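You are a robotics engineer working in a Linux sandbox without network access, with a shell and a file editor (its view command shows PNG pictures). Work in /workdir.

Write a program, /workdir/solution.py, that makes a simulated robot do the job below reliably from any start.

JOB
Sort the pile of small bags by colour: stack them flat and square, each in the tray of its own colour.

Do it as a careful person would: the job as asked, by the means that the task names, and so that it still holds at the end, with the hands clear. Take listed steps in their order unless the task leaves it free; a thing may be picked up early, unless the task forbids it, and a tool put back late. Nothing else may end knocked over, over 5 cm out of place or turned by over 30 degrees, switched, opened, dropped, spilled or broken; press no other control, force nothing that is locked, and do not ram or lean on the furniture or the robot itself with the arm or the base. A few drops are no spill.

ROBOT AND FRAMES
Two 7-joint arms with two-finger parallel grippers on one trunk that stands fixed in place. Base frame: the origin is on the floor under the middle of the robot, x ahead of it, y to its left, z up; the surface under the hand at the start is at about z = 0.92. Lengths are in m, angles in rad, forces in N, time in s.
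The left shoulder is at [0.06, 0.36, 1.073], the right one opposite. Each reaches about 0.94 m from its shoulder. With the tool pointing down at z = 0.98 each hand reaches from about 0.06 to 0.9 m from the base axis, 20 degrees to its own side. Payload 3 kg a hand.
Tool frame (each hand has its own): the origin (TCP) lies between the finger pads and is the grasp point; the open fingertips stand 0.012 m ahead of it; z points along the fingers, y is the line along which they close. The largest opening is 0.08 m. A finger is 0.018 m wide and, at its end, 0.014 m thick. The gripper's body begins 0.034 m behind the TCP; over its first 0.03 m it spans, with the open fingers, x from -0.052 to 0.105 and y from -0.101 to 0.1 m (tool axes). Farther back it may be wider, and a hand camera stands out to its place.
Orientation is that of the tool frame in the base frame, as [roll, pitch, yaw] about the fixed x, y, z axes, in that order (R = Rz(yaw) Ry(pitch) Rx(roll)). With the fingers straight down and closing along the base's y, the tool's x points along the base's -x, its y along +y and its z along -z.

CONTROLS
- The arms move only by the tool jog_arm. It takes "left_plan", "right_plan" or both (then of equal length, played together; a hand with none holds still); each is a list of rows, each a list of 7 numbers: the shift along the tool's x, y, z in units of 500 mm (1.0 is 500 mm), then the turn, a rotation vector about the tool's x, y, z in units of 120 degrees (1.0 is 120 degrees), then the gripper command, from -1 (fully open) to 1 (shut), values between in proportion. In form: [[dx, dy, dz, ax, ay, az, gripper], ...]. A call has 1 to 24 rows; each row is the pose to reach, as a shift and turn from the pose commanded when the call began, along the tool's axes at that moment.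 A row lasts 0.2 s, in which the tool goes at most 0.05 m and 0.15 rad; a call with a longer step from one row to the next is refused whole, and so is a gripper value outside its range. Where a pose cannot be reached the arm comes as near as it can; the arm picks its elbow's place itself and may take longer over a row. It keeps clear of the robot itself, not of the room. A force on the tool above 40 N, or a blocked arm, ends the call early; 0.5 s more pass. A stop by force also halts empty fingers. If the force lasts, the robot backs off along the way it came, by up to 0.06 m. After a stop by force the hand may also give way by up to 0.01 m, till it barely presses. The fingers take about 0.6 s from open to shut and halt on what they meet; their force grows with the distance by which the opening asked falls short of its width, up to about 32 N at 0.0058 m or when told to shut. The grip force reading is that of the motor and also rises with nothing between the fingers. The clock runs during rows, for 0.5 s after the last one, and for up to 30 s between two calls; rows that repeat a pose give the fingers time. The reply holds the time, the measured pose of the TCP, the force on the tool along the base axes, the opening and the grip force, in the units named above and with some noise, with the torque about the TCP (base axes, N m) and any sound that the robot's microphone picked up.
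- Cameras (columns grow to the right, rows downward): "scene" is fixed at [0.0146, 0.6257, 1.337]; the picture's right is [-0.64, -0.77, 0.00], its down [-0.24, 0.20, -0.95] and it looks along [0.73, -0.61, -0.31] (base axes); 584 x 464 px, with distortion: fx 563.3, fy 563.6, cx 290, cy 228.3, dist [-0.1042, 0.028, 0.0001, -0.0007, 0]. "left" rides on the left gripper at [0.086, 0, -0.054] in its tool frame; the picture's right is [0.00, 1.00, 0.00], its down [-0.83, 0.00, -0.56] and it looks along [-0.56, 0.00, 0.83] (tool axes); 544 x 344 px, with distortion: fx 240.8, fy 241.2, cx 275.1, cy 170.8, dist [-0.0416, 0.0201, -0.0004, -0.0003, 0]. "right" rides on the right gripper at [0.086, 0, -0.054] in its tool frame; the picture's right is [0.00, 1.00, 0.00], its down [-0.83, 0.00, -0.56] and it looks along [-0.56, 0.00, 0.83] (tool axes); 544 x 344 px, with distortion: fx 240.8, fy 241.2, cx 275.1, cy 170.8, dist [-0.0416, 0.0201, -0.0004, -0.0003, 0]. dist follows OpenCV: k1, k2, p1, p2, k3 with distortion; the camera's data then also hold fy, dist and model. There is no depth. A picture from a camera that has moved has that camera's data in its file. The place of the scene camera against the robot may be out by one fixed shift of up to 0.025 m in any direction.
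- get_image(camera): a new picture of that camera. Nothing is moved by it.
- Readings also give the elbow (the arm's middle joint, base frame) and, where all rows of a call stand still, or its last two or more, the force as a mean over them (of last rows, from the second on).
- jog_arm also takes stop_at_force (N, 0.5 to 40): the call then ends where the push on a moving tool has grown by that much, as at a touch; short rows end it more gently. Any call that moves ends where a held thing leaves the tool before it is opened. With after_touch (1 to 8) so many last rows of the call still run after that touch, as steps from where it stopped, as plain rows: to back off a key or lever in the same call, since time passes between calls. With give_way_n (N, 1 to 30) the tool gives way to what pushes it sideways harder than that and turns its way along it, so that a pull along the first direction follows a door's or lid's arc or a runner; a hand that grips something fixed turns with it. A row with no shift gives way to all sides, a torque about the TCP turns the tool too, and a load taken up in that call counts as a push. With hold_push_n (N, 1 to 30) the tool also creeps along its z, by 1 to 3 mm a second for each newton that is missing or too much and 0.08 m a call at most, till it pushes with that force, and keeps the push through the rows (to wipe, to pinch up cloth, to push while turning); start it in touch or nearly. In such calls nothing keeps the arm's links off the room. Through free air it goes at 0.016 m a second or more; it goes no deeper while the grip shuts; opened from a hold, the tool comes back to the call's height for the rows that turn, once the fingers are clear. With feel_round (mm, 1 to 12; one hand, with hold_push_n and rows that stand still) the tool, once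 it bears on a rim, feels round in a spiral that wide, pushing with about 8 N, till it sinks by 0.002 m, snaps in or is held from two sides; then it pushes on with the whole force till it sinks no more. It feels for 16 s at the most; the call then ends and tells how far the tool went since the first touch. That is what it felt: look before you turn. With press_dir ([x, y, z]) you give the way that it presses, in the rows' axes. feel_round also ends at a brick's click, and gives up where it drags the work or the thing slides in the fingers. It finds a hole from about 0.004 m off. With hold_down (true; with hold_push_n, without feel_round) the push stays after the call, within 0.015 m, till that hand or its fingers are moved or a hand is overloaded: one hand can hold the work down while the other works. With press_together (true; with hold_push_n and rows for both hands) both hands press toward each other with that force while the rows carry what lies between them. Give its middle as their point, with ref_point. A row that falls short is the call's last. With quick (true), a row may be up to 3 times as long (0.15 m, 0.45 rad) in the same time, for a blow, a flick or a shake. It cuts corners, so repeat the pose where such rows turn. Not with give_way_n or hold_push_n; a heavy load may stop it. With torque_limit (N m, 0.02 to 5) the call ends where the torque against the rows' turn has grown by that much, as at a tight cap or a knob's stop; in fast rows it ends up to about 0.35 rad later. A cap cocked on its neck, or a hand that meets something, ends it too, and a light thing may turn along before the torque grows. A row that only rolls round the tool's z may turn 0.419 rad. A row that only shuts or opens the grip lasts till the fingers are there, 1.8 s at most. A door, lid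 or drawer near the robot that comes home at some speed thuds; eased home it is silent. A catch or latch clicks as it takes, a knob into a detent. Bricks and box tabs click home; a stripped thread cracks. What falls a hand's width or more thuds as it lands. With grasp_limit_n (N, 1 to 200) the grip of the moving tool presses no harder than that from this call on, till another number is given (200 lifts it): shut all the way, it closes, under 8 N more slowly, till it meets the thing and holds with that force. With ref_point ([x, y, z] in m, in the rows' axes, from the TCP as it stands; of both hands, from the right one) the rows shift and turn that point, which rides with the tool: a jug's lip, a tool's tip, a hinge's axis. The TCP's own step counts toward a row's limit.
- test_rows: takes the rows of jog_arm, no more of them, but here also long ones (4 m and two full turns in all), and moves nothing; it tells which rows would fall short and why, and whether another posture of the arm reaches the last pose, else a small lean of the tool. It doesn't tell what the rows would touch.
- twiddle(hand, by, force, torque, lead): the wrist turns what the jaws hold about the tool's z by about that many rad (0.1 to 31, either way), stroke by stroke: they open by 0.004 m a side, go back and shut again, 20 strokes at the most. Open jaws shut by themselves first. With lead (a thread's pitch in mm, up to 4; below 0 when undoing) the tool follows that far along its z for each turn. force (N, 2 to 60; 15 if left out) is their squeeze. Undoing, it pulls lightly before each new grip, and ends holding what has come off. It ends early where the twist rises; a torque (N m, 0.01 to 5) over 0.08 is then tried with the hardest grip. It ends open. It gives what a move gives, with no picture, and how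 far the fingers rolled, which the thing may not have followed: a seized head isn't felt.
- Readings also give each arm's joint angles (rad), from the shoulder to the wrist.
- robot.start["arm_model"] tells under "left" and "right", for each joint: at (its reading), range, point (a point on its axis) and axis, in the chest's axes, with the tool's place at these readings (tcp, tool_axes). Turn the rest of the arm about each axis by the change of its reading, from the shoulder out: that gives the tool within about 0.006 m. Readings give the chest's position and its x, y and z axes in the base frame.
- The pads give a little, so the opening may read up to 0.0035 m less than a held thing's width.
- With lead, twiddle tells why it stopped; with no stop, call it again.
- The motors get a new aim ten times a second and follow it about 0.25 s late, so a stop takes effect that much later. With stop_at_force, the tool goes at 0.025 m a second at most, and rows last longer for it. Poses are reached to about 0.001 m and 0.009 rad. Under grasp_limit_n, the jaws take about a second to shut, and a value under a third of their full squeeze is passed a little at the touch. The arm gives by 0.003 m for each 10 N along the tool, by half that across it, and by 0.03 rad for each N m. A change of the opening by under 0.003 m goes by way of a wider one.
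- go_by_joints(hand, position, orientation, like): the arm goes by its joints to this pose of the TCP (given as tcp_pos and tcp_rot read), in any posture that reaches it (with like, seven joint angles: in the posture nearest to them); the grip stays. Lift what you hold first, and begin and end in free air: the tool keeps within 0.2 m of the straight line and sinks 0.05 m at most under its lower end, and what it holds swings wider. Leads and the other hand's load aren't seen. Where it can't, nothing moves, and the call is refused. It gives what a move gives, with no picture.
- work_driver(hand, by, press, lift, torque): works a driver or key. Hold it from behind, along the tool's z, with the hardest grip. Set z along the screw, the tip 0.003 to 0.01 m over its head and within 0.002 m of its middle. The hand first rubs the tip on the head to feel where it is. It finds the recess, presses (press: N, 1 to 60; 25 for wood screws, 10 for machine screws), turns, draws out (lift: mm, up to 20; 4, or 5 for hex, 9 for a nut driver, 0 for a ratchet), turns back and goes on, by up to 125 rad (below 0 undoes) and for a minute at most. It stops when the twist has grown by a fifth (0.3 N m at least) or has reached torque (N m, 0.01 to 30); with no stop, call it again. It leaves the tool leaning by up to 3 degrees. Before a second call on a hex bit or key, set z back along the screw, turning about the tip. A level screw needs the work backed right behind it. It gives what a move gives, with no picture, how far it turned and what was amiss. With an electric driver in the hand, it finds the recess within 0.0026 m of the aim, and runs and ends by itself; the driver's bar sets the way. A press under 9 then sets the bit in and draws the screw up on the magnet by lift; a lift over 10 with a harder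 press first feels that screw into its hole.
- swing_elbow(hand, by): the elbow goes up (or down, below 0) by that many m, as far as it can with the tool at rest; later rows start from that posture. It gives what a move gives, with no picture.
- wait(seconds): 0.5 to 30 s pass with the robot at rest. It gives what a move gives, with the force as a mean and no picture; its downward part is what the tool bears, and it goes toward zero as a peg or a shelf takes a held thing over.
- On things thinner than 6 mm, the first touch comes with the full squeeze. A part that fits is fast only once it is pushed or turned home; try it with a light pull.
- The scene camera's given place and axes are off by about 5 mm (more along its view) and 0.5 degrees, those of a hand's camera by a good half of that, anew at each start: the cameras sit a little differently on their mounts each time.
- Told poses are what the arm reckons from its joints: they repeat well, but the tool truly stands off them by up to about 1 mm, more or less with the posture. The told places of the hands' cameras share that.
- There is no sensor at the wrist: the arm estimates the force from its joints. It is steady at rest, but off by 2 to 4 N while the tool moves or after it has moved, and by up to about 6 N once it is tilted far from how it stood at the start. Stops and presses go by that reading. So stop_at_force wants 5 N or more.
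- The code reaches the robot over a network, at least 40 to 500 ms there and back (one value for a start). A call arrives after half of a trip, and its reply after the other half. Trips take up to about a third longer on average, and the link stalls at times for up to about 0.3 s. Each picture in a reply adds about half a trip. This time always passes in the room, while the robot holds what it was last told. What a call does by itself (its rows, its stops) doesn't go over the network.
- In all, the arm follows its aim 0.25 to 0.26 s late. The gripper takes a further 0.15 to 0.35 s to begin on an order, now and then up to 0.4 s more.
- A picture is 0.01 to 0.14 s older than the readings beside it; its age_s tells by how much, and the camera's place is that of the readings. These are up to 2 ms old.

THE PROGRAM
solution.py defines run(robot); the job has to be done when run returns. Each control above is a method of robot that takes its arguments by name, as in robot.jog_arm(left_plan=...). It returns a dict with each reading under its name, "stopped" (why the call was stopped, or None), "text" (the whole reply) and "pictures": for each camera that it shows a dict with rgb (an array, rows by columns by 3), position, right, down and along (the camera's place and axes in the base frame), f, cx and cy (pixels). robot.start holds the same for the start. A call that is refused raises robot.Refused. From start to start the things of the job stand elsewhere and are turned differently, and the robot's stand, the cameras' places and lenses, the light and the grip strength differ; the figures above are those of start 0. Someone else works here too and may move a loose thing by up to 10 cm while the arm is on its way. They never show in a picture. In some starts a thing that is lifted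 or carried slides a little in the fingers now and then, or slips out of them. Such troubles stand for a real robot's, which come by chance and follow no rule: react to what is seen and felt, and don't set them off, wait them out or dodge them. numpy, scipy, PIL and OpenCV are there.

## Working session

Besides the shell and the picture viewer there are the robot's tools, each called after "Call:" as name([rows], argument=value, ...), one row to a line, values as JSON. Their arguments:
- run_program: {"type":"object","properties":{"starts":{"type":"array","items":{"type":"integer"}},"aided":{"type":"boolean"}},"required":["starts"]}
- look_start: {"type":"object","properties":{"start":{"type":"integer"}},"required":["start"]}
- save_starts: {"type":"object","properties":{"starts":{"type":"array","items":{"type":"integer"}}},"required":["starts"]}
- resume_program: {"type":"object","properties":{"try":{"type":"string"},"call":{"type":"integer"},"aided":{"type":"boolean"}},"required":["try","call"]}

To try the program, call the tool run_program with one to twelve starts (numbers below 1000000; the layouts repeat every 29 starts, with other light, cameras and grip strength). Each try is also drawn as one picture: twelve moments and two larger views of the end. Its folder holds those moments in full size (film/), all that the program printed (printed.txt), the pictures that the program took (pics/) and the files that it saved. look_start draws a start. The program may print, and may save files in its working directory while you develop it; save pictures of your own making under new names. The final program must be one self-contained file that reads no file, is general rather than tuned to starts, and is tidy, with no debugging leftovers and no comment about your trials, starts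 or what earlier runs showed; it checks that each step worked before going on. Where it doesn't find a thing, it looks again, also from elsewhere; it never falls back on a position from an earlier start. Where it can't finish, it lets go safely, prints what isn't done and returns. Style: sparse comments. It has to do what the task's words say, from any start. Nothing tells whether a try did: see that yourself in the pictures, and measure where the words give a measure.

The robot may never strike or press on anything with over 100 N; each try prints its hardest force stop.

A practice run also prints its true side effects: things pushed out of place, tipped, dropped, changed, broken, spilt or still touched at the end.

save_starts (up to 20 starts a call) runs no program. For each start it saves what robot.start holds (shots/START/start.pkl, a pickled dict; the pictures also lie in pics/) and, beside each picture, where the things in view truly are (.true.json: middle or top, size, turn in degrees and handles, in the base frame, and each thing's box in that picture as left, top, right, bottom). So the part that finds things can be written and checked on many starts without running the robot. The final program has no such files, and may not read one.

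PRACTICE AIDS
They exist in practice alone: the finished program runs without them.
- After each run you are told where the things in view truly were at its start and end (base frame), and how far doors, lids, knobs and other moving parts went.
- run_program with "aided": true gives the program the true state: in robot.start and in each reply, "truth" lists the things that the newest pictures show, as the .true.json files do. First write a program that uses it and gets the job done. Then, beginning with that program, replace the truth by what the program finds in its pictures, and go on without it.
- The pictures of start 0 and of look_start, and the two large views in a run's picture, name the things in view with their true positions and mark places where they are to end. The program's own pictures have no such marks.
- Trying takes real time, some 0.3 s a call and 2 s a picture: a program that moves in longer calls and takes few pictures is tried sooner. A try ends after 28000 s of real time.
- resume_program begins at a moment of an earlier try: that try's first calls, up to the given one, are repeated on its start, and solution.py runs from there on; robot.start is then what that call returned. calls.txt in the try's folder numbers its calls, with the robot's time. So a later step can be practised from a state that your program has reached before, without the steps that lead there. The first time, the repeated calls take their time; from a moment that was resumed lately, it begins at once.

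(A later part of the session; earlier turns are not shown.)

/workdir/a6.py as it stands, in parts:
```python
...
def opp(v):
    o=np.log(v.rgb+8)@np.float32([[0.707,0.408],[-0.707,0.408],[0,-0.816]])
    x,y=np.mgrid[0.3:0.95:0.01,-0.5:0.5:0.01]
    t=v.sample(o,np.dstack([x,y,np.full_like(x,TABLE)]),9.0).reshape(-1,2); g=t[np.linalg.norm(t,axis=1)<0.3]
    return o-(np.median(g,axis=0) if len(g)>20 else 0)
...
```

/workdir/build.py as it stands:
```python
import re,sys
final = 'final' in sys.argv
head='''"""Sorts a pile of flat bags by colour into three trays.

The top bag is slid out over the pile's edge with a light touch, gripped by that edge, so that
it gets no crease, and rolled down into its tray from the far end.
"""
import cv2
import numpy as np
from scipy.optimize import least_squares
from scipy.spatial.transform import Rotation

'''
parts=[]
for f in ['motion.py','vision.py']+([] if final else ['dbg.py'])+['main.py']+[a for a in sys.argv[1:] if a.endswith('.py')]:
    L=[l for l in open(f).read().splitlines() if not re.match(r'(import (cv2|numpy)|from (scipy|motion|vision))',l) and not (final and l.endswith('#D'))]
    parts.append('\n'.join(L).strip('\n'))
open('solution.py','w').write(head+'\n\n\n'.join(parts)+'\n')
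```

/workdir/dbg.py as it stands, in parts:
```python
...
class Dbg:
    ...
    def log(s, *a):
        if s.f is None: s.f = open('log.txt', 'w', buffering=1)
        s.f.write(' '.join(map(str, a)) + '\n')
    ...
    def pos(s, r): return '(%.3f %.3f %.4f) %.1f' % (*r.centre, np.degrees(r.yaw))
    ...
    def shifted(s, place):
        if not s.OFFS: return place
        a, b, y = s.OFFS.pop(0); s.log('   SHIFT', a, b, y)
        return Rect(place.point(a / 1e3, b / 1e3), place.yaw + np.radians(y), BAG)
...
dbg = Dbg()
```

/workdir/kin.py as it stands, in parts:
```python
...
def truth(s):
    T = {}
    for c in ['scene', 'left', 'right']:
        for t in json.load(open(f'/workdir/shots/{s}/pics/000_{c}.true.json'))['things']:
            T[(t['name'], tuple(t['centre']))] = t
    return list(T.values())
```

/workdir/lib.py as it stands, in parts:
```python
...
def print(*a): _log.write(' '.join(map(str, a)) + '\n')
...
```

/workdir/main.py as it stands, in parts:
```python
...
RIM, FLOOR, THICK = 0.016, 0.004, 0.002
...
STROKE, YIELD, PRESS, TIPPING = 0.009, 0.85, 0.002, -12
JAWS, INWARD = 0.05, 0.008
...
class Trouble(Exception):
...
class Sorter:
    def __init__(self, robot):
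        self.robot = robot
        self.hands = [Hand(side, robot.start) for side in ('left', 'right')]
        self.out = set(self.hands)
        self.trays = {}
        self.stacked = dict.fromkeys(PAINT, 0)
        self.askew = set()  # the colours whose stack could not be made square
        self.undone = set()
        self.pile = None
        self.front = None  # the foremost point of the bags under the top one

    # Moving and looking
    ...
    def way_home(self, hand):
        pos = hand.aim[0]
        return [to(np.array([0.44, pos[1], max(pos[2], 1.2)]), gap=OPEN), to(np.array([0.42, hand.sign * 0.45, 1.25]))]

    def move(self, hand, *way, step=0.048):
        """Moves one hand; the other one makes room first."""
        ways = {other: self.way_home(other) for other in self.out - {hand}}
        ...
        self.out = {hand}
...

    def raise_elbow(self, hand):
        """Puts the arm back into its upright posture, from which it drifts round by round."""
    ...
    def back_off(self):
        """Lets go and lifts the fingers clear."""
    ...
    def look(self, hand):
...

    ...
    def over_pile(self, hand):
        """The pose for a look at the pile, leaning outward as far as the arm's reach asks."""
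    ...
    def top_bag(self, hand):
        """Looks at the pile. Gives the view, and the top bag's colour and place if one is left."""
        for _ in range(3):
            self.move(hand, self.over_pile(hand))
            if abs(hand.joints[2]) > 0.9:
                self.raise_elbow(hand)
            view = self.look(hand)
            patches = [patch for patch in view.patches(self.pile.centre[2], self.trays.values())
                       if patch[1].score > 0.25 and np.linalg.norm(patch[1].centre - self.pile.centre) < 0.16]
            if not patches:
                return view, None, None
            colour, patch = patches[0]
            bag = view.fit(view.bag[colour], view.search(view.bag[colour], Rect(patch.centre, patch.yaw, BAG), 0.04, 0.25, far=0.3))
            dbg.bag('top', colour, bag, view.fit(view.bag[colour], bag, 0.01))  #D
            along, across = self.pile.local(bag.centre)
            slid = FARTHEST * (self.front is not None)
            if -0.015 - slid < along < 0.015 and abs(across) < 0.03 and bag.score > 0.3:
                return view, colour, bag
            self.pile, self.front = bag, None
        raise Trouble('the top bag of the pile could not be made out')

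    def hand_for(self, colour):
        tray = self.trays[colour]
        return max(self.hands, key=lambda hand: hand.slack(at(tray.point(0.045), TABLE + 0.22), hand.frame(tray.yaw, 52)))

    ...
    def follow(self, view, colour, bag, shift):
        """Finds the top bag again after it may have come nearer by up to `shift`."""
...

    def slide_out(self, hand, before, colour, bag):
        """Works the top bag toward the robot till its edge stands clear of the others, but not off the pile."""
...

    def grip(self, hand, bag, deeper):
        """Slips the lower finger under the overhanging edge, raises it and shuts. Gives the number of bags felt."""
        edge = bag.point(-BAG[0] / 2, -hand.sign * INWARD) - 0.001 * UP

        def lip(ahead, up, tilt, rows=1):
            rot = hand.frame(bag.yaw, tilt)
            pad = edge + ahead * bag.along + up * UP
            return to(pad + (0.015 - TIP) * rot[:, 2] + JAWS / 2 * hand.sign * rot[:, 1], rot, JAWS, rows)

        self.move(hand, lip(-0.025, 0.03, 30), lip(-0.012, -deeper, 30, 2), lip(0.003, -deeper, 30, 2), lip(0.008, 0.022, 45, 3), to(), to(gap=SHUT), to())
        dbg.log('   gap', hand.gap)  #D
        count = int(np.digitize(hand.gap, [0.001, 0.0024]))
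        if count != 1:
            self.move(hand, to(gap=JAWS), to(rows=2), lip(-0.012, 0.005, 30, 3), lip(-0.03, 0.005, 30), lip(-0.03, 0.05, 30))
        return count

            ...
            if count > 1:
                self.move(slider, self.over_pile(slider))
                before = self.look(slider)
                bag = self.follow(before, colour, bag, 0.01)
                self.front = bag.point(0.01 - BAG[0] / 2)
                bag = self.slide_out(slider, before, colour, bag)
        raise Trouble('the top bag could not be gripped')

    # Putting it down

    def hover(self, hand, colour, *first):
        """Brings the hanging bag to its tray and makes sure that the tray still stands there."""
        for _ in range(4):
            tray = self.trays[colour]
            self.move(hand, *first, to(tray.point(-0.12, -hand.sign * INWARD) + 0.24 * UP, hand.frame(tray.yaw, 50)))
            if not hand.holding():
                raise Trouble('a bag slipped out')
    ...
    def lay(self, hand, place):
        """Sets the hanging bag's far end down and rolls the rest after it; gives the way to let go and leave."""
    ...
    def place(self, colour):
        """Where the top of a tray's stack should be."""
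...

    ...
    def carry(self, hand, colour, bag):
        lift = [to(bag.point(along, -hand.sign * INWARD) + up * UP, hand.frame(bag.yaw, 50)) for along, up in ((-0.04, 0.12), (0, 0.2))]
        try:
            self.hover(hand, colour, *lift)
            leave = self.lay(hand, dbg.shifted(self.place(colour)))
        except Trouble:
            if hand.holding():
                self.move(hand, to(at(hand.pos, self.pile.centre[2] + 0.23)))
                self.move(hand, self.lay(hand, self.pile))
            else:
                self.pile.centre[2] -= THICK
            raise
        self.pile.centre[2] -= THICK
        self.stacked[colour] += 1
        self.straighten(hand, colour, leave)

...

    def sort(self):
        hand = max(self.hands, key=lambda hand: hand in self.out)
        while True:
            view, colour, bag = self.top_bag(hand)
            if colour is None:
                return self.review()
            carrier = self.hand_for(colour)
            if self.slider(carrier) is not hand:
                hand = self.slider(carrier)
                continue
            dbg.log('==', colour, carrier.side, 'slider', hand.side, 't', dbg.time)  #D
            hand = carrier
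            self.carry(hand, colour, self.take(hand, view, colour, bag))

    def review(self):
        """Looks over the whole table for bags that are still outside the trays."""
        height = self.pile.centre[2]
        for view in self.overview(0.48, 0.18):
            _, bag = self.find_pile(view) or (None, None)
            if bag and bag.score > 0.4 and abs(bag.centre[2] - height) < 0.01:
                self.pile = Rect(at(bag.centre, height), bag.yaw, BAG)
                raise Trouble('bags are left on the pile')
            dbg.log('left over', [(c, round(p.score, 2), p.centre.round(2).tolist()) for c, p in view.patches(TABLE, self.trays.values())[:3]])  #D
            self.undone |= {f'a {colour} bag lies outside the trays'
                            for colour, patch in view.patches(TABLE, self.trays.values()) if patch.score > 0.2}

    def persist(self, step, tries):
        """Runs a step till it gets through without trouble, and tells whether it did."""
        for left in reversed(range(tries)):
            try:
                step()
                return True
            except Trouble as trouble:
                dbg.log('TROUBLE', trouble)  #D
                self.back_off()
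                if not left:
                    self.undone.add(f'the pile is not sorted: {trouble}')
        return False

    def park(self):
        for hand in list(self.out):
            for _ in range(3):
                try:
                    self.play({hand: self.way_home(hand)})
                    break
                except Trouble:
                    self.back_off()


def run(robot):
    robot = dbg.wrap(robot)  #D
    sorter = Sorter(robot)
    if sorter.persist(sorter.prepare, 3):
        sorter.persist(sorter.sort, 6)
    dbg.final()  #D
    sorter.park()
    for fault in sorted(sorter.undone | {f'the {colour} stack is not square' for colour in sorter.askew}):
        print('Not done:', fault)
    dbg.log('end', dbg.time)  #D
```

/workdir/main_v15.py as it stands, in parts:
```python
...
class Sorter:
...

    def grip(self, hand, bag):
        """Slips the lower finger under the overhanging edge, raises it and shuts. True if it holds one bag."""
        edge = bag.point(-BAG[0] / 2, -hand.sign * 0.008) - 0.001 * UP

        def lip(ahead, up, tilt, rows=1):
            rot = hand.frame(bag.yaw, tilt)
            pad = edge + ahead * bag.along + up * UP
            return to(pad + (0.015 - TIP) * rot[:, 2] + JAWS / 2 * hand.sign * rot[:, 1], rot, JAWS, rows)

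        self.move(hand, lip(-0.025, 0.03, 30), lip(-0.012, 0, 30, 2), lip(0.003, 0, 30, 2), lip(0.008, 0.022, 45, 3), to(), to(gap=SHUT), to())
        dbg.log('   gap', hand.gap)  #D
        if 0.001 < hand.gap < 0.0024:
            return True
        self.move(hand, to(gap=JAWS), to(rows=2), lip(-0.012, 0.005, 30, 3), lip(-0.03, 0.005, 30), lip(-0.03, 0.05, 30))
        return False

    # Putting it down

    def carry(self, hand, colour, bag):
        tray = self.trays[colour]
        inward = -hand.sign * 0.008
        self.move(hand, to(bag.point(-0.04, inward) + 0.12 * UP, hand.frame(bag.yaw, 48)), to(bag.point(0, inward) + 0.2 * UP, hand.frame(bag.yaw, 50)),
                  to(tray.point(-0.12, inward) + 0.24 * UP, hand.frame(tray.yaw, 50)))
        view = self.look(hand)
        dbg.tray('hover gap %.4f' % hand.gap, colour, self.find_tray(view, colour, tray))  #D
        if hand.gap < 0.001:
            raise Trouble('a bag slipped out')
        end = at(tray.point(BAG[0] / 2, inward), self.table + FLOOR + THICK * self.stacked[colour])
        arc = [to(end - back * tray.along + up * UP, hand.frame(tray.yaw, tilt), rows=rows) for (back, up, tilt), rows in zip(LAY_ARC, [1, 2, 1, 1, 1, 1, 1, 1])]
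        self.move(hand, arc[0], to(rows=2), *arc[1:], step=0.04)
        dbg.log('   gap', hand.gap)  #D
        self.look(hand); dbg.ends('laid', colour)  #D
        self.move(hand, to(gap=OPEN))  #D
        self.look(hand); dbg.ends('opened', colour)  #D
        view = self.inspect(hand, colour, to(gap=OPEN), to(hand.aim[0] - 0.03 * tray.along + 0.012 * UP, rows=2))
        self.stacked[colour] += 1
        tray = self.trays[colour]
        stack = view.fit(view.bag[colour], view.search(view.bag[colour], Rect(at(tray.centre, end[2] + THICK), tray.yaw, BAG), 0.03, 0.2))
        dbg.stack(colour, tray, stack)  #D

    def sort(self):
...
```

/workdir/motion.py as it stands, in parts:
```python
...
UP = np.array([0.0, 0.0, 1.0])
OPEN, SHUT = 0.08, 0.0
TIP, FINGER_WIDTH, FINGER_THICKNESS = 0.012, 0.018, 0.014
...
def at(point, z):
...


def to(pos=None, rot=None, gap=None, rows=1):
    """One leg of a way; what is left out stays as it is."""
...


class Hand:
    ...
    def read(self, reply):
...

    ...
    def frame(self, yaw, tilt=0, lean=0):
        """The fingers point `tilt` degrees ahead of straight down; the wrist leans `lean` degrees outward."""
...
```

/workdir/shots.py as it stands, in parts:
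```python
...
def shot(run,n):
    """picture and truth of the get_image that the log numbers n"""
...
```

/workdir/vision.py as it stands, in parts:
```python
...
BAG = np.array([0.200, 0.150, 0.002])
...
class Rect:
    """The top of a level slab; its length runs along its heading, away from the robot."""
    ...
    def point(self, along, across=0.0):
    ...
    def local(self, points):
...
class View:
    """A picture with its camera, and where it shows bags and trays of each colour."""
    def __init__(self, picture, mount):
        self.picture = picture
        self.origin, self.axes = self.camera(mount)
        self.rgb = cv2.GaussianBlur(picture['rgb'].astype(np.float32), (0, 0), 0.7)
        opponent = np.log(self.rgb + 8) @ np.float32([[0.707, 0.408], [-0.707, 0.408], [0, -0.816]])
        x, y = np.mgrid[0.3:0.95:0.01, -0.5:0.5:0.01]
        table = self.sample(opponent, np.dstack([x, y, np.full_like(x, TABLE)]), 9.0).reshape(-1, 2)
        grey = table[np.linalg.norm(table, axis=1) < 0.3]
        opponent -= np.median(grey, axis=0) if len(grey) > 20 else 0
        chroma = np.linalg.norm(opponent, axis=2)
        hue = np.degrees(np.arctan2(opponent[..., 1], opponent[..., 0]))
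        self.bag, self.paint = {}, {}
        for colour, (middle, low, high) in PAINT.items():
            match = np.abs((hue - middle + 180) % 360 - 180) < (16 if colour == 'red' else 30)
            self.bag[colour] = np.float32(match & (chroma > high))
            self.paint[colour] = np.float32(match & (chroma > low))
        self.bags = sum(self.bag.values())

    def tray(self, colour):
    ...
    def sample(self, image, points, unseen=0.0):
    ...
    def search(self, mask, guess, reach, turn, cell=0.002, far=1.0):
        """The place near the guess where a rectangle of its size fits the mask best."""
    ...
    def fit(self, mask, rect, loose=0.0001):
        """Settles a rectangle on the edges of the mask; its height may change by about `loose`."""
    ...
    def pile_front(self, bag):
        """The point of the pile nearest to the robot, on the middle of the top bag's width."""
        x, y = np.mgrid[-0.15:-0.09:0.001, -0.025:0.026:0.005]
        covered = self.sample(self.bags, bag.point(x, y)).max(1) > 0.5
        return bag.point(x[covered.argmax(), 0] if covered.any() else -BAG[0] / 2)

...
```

View /workdir/v/m2.png

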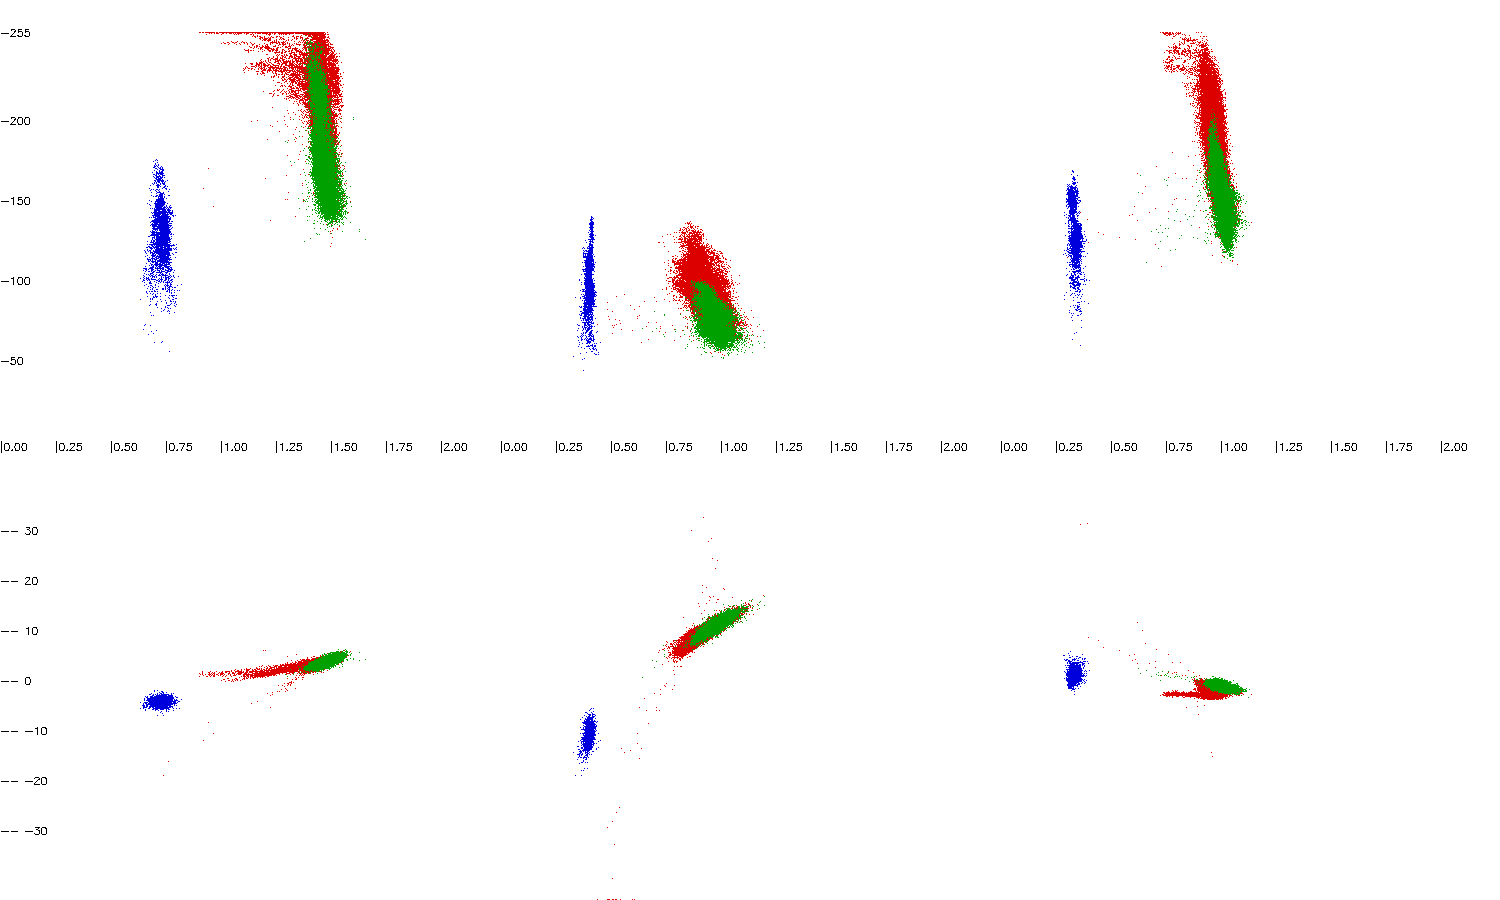

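```bash
cd /workdir && cat > a8.py <<'E'
from shots import *
from vision import *
import re,os,json
exec(open('a6.py').read().split('rows=[]')[0].split('import re,sys,os,json,pickle')[1])
for run in [r for r in sorted(os.listdir('runs')) if re.match('(018|023|021)',r)]:
    recs=[r for r in map(json.loads,open(f'runs/{run}/truth.jsonl')) if 'cam' in r]
    L=open(f'runs/{run}/log.txt').read()
    m=re.findall(r'calibrate .* \((\S+) (\S+) ',L)
    out=[]
    for r in recs[-3:]:
        d,T=shot(run,r['n']); v=View(d,np.zeros(6))
        b=[t['centre'] for t in T if 'brown' in t['name']] or [list(map(float,x)) for x in m[:1]]
        if not b: continue
        x,y=np.mgrid[-0.03:0.03:0.004,-0.03:0.03:0.004]
        s=v.sample(np.dstack([opp(v),v.rgb.max(2)]),np.dstack([x+b[0][0],y+b[0][1],0*x+0.95]),np.nan).reshape(-1,3)
        h=np.degrees(np.arctan2(s[:,1],s[:,0])); c=np.hypot(s[:,0],s[:,1])
        out.append('h%.0f-%.0f c%.2f-%.2f v%.0f'%(*np.nanpercentile(h,[2,98]),*np.nanpercentile(c,[2,98]),np.nanmax(s[:,2])))
    print(run,out)
E
python3 a8.py 2>&1 | grep -v Warn
```

```text
018_start29 ['h65-66 c0.52-0.55 v107']
018_start34 ['h65-67 c0.50-0.55 v123']
018_start39 ['h65-67 c0.51-0.54 v121', 'h65-67 c0.50-0.54 v137', 'h65-66 c0.50-0.54 v137']
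018_start43 ['h65-67 c0.50-0.53 v126']
018_start47 ['h65-67 c0.50-0.54 v155']
018_start52 ['h65-66 c0.51-0.54 v134']
018_start54 ['h65-66 c0.51-0.54 v129']
018_start56 ['h65-67 c0.49-0.53 v134', 'h64-66 c0.52-0.55 v140']
021_start130 ['h65-67 c0.49-0.53 v156', 'h64-67 c0.52-0.57 v149', 'h65-66 c0.53-0.55 v164']
021_start147 ['h65-68 c0.49-0.53 v105', 'h65-66 c0.52-0.55 v133', 'h65-66 c0.52-0.56 v128']
021_start167 ['h65-67 c0.50-0.55 v134', 'h64-67 c0.53-0.58 v126', 'h65-66 c0.54-0.57 v142']
021_start18 ['h65-66 c0.51-0.54 v124', 'h65-66 c0.53-0.55 v134', 'h65-66 c0.52-0.55 v146']
021_start197 ['h65-66 c0.51-0.55 v125', 'h65-66 c0.53-0.56 v124', 'h65-66 c0.53-0.56 v136']
021_start39 ['h65-67 c0.49-0.53 v171', 'h65-66 c0.52-0.55 v142', 'h65-67 c0.52-0.55 v155']
023_start147 ['h65-67 c0.49-0.53 v111', 'h65-66 c0.53-0.56 v129', 'h65-67 c0.53-0.57 v125']
023_start7 ['h65-67 c0.52-0.55 v160']
```

```bash
cd /workdir && cp main.py main_v23.py && cp vision.py vision_v23.py && python3 - <<'E'
s=open('vision.py').read()
s=s.replace('''        self.bag, self.paint = {}, {}
''','''        overexposure = np.clip((self.rgb.max(axis=2) - 190) / 40, 0, 1)
        self.coloured = np.float32(chroma > 0.35)
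        self.bag, self.paint = {}, {}
''')
s=s.replace("(chroma > high))","(chroma > high * (1 - 0.35 * overexposure)))")
s=s.replace('''        """The point of the pile nearest to the robot, on the middle of the top bag's width."""''','''        """The point of the pile or its box that is nearest to the robot, on the middle of the top bag's width."""''')
s=s.replace("covered = self.sample(self.bags, bag.point(x, y)).max(1) > 0.5","covered = self.sample(self.coloured, bag.point(x, y)).max(1) > 0.5")
open('vision.py','w').write(s)

s=open('main.py').read()
s=s.replace('''        self.front = None  # the foremost point of the bags under the top one
''','''        self.front = None  # the foremost point of what lies under the top bag
        self.misses = 0  # failed grips on the top bag
''')
s=s.replace('''        pos = hand.aim[0]
        return [to(np.array([0.44, pos[1], max(pos[2], 1.2)]), gap=OPEN), to(np.array([0.42, hand.sign * 0.45, 1.25]))]''','''        _, y, z = hand.aim[0]
        return [to(np.array([0.44, hand.sign * max(hand.sign * y, -0.1), max(z, 1.2)]), gap=OPEN),
                to(np.array([0.42, hand.sign * 0.45, 1.25]))]''')
s=s.replace("if -0.015 - slid < along < 0.015 and","if -0.015 - slid < along < 0.035 and")
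old=s[s.index('    def grip(self'):s.index('    # Putting it down')]
new='''    def grip(self, hand, bag):
        """Slips the lower finger under the overhanging edge, raises it and shuts. Tells whether it holds just one bag."""
        edge = bag.point(-BAG[0] / 2, -hand.sign * INWARD) - 0.001 * UP
        deeper = 0.003 * min(self.misses, 2)

        def lip(ahead, up, tilt, rows=1):
            rot = hand.frame(bag.yaw, tilt)
            pad = edge + ahead * bag.along + up * UP
            return to(pad + (0.015 - TIP) * rot[:, 2] + JAWS / 2 * hand.sign * rot[:, 1], rot, JAWS, rows)

        self.move(hand, lip(-0.025, 0.03, 30), lip(-0.012, -deeper, 30, 2), lip(0.003, -deeper, 30, 2),
                  lip(0.008, 0.022, 45, 3), to(), to(gap=SHUT), to())
        dbg.log('   gap', hand.gap)  #D
        if 0.001 < hand.gap < 1.2 * THICK:
            return True
        self.move(hand, to(gap=JAWS), to(rows=2), lip(-0.012, 0.005, 30, 3), lip(-0.03, 0.005, 30), lip(-0.03, 0.05, 30))
        return False

    def slider(self, colour):
        """The hand that carries a bag also slides it out, unless that is at the end of its reach."""
        def slack(hand):
            return hand.slack(self.pile.point(0.012) + 0.02 * UP, hand.frame(self.pile.yaw, TIPPING))

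        carrier = self.carrier(colour)
        return carrier if slack(carrier) > 0.05 else max(self.hands, key=slack)

    def take(self, slider, hand, before, colour, bag):
        """Gets the near edge of the top bag, and of no other, into the hand."""
        if self.front is None:
            self.front = before.pile_front(bag)
        bag = self.slide_out(slider, before, colour, bag)
        if slider is not hand:
            self.move(hand, self.over_pile(hand))
            self.raise_elbow(hand)
            bag = self.follow(self.look(hand), colour, bag, 0.01)
            dbg.bag('again', colour, bag)  #D
        if not self.grip(hand, bag):
            self.front, self.misses = bag.point(0.01 - BAG[0] / 2), self.misses + 1
            raise Trouble('the top bag could not be gripped')
        self.front, self.misses = None, 0
        return bag

'''
s=s.replace(old,new)
s=s.replace('hand_for','carrier')
old=s[s.index('    def sort(self'):s.index('    def review(self')]
new='''    def sort_one(self):
        """Brings the top bag to its tray, and tells whether there was one."""
        hand = max(self.hands, key=lambda hand: hand in self.out)
        view, colour, bag = self.top_bag(hand)
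        if colour and self.slider(colour) is not hand:
            hand = self.slider(colour)
            view, colour, bag = self.top_bag(hand)
        if colour is None:
            self.review()
            return False
        carrier = self.carrier(colour)
        dbg.log('==', colour, carrier.side, 'slider', hand.side, 't', dbg.time)  #D
        self.carry(carrier, colour, self.take(hand, carrier, view, colour, bag))
        return True

'''
s=s.replace(old,new)
old=s[s.index('    def persist(self'):s.index('    def park(self')]
new='''    def persist(self, step):
        """Runs a step, and again after trouble."""
        for tries_left in reversed(range(5)):
            try:
                return step()
            except Trouble:
                dbg.log('TROUBLE', __import__('sys').exc_info()[1])  #D
                self.back_off()
                if not tries_left:
                    raise

'''
s=s.replace(old,new)
s=s.replace('''    if sorter.persist(sorter.prepare, 3):
        sorter.persist(sorter.sort, 6)
''','''    try:
        sorter.persist(sorter.prepare)
        while sorter.persist(sorter.sort_one):
            pass
    except Trouble as trouble:
        sorter.undone.add(f'the pile is not sorted, as {trouble}')
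''')
s=s.replace("leave = self.lay(hand, dbg.shifted(self.place(colour)))","leave = self.lay(hand, self.place(colour))")
open('main.py','w').write(s)
E
cat > a9.py <<'E'
from shots import *
import vision, vision_v23
from vision import *
import re,os,json
def truebag(T):
    B=[t for t in T if 'bag' in t['name'] and t['centre'][2]>0.945]
    if not B: return None,None
    t=max(B,key=lambda t:t['centre'][2]); o=np.array(t['own_corners']); v=o[2]-o[1]+o[3]-o[0]
    return t['name'].split()[1],Rect(at(o.mean(0),t['centre'][2]+0.0008),np.arctan2(v[1],v[0]),BAG)
for run in [r for r in sorted(os.listdir('runs')) if re.match('(018|023)',r)]:
    L=open(f'runs/{run}/log.txt').read().splitlines(); mount={}
    for l in L:
        m=re.search(r'calibrate (\w+) \[([^]]*)\]',l)
        if m: mount[m[1]]=np.array(m[2].split(),float)/1e3
    recs={r['n']:r for r in map(json.loads,open(f'runs/{run}/truth.jsonl')) if 'cam' in r}
    D=[];E=[];S=[]
    for l in L:
        p=l.split()
        if len(p)<3 or p[1] not in ('top','again','slide'): continue
        n=int(p[0]); d,T=shot(run,n); colour,b=truebag(T)
        if b is None: continue
        res=[]
        for mod in (vision_v23,vision):
            v=mod.View(d,mount[recs[n]['cam']])
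            f=v.fit(v.bag[colour],v.search(v.bag[colour],Rect(b.point(-0.005),b.yaw,BAG),0.02,0.15,far=0 if p[1]!='top' else 0.3))
            res.append((b.local(f.centre)*1e3,f.score,(f.local(v.pile_front(f))[0]+0.1)*1e3))
        if p[1]=='top': D.append(round(res[1][2]-res[0][2]))
        E.append([np.abs(r[0]).max() for r in res]); S.append([r[1] for r in res])
    E=np.array(E);S=np.array(S)
    print(run,'front diff',D,'maxerr',E.max(0).round(1),'mean',E.mean(0).round(2),'score',S.mean(0).round(2),S.min(0).round(2))
E
python3 a9.py
```

```text
018_start29 front diff [-2, -3, -7, -4, -1, -2, 0, -1, -6, -2, -2, -1, -2, -2, -1, -1] maxerr [2.3 2.5] mean [0.97 1.  ] score [0.73 0.74] [0.46 0.46]
018_start34 front diff [-2, -7, -5, -1, -3, -2, -1, -1, -1, -8, -1, -1, -2, -1, -2, -2, -1, -1] maxerr [10.5 10.5] mean [2.06 1.96] score [0.61 0.61] [0.37 0.37]
018_start39 front diff [-3, -6, -2, -1, -4, -4, -1, -1, -5, -2, -2, -1, -1, -1, -3, -2, -3, -1, -1, -1] maxerr [12.6 12.5] mean [3.24 3.1 ] score [0.51 0.51] [0.37 0.39]
018_start43 front diff [-2, -3, -5, -5, -1, -2, -1, -1, -6, -1, -1, -1, -2, -3, -1, -1] maxerr [2.3 2.3] mean [0.64 0.64] score [0.82 0.82] [0.49 0.49]
018_start47 front diff [-2, -2, -8, -5, -1, -2, 0, -1, -7, -1, -1, -2, -2, -3, -1, -1] maxerr [12.4  2.6] mean [1.25 0.88] score [0.65 0.69] [0.49 0.49]
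018_start52 front diff [-2, -2, -7, -5, -1, -3, -1, -2, -5, -1, -1, -2, -1, -2, -1, -1] maxerr [13.1 13.1] mean [1.74 1.98] score [0.69 0.7 ] [0.49 0.49]
018_start54 front diff [-3, -5, -6, -1, -3, -5, -1, -1, -1, -2, -2, -1, -1, -1, -3, -1, -1, -1] maxerr [4. 4.] mean [1.71 1.73] score [0.84 0.87] [0.51 0.51]
018_start56 front diff [-2, -5, -7, -1, -3, -4, -1, -1, -6, -7, -1, -1, -2, -2, -2, -4, -1, -1] maxerr [5.7 5.7] mean [2.5 2.5] score [0.58 0.58] [0.47 0.47]
023_start147 front diff [-2, -6, -5, -1, -1, -2, -1, -2, -6, -1, -1, -1, -2, -2, -3, -2, -1, -1] maxerr [7.6 7.6] mean [1.51 1.51] score [0.68 0.68] [0.49 0.49]
023_start7 front diff [-4, -2, -5, -6, -1, -3, 0, -2, -6, -3, -3, -4, -6, -7, -18, -17, -17, -21, -20, -21, -3, -4] maxerr [22.  12.1] mean [1.96 1.36] score [0.73 0.76] [0.3  0.51]
```

```bash
cd /workdir && python3 - <<'E'
s=open('a9.py').read()
s=s.replace("        if p[1]=='top': D.append(round(res[1][2]-res[0][2]))","""        if p[1]=='top':
            fr=[]
            for t in T:
                if 'bag' in t['name'] and t['centre'][2]>0.945:
                    o=np.array(t['own_corners']); q=b.local(o[0]+np.linspace(0,1,60)[:,None]*(o[1]-o[0])); fr.append(q[np.abs(q[:,1])<0.025,0].min())
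            D.append('%d/%d/%d'%(res[0][2],res[1][2],(min(fr)+0.1)*1e3))
        if np.abs(res[1][0]).max()>4.5: print('    ',n,p[1],colour,res[1][0].round(1),round(res[1][1],2),'LAST' if 'gap' in L[L.index(l)+1] else '')""")
s=s.replace("print(run,'front diff',D,","print(run,' '.join(D)) or (")
open('a9.py','w').write(s)
E
python3 a9.py
```

```text
018_start29 2/0/-6 2/-1/-6 0/-5/-10 1/-3/-10 0/0/-7 1/0/-6 -4/-4/-7 -4/-6/-7 2/-3/-7 0/-1/-5 0/-2/-5 1/0/0 2/0/0 0/-1/0 1/0/0 1/0/0
     113 top blue [ 0.1 10.5] 0.6 
018_start34 1/0/-5 0/-6/-11 0/-4/-11 0/0/-7 2/-1/-4 1/-1/-4 -5/-5/-6 -4/-5/-6 -2/-4/-6 4/-3/-6 0/0/-5 -1/-3/-5 0/-2/-4 1/0/0 0/-1/0 1/0/0 1/0/0 1/0/0
     116 top blue [-0.4  6.8] 0.5 
     162 top green [ 0.2 -4.8] 0.5 
     235 slide red [ 5.2 -2.7] 0.45 LAST
     261 slide blue [ 7.6 -1.2] 0.43 
     263 slide blue [11.2  1.2] 0.52 
     269 slide blue [12.2  1.2] 0.51 
     273 top blue [12.5  1.5] 0.52 
     275 top blue [9.4 1.5] 0.57 
018_start39 2/0/-5 -1/-6/-10 1/0/-10 1/0/-7 0/-3/-7 1/-2/-7 -4/-5/-7 -6/-7/-7 1/-3/-7 -2/-5/-7 0/-2/-6 1/0/0 1/0/0 1/0/0 2/-1/0 1/0/0 2/0/0 1/0/0 1/0/1 1/0/1
018_start43 1/0/-5 2/0/-5 0/-4/-10 1/-4/-10 1/0/-7 1/0/-6 -3/-3/-6 -4/-5/-6 2/-4/-6 -1/-1/-5 -1/-1/-5 0/-1/-4 1/0/0 1/0/0 1/0/0 1/0/0
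018_start47 2/0/-5 2/0/-5 1/-6/-10 1/-4/-10 2/0/-7 1/0/-6 -2/-2/-6 -4/-5/-6 2/-3/-7 -2/-3/-5 0/-1/-5 0/-1/-5 2/0/0 2/-1/0 2/1/0 1/0/0
     119 top blue [-0.7 10. ] 0.57 
     122 top blue [-1.7 13.1] 0.52 
018_start52 1/-1/-6 2/0/-6 1/-5/-10 1/-4/-10 1/0/-7 2/0/-7 -2/-4/-7 -2/-4/-7 2/-2/-7 -1/-3/-5 1/0/-5 0/-2/-5 1/0/0 1/-1/0 1/0/0 1/0/0
018_start54 2/0/-5 0/-4/-11 1/-4/-11 0/0/-8 1/-1/-7 2/-3/-7 -3/-4/-7 -4/-5/-7 -2/-3/-6 -1/-4/-6 -1/-2/-5 -1/-2/-5 -2/-2/-4 1/0/0 2/0/0 1/0/0 2/1/0 1/0/0
     82 top green [0.9 5.7] 0.5 
     85 slide green [1.6 4.8] 0.49 
     97 top red [-0.1  5.2] 0.5 
     156 top red [-0.2  4.9] 0.5 
018_start56 1/-1/-5 -1/-6/-10 2/-4/-10 0/0/-6 1/-1/-5 2/-1/-5 -3/-4/-6 -3/-4/-6 2/-3/-7 2/-4/-7 -1/-2/-6 -1/-1/-6 -2/-3/-5 1/0/0 1/0/0 3/-1/0 1/0/0 1/0/0
     139 top blue [0.2 7.6] 0.51 
023_start147 2/0/-5 -1/-7/-10 0/-4/-10 1/0/-1 0/0/-1 1/-1/0 -2/-3/-7 -3/-5/-7 2/-3/-7 -3/-4/-7 -1/-3/-6 -2/-2/-5 2/0/0 2/0/0 2/0/0 1/0/0 0/0/0 1/0/0
     169 top blue [-3.8  8.4] 0.51 
     171 top blue [-3.1 12.1] 0.52 
023_start7 4/0/-6 0/0/-6 0/-5/-11 0/-5/-11 0/0/-7 0/-1/-6 -3/-3/-6 -4/-6/-6 2/-3/-7 2/-1/0 2/0/0 -2/-5/-10 0/-5/-10 -2/-8/-8 7/-10/-2 1/-15/-2 1/-15/0 0/-19/0 0/-18/0 1/-20/0 1/-1/0 1/-3/0
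```

```bash
cd /workdir && python3 - <<'E'
s=open('build.py').read()
a=s.index('The top bag is slid'); b=s.index('"""\nimport cv2')
s=s[:a]+'''The top bag is worked out over the pile's edge by arching it between the fingertips and letting it
spring forward. It is gripped by that edge, so that it gets no crease, and rolled down into its tray.
'''+s[b:]
open('build.py','w').write(s)
E
cat > view.sh <<'E'
for d in "$@"; do f=runs/$d/log.txt; echo "--- $d $(grep calib $f | sed -E 's/.*calibrate (.).*err \[[^ ]* [^ ]* ([^]]*)\].*/\1 \2/' | tr '\n' ' ') $(grep ^end $f) stackmax $(grep ' stack ' $f | sed -E 's/.*stack \[([^]]*)\].*/\1/' | tr ', ' '\n\n' | grep . | sort -n | sed -n '1p;$p' | tr '\n' ' ') n $(grep -c ' stack ' $f)"
grep -E "slide press" $f | sed -E "s/.*press ([0-9]).0 len ([0-9]*) share ([-0-9.]*).*true ([0-9]*)', \[[-0-9]*(, ([-0-9]*))?.*droop ([-0-9]*) top ([0-9]*).*/p\1 \2x\3 o\4 l\6;/; s/.*press ([0-9]).0 len ([0-9]*) share ([-0-9.]*).*/p\1 \2x\3;/" | tr '\n' ' '; echo
grep -E "TROUBLE|SHORT|REFUSED|MOVED|TEXT|WRONG|left over \[\(" $f | cut -c1-150 | head -8; done
E
python3 build.py && python3 -c "import solution" && cp main.py main_v24.py
```

```text
(no output)
```

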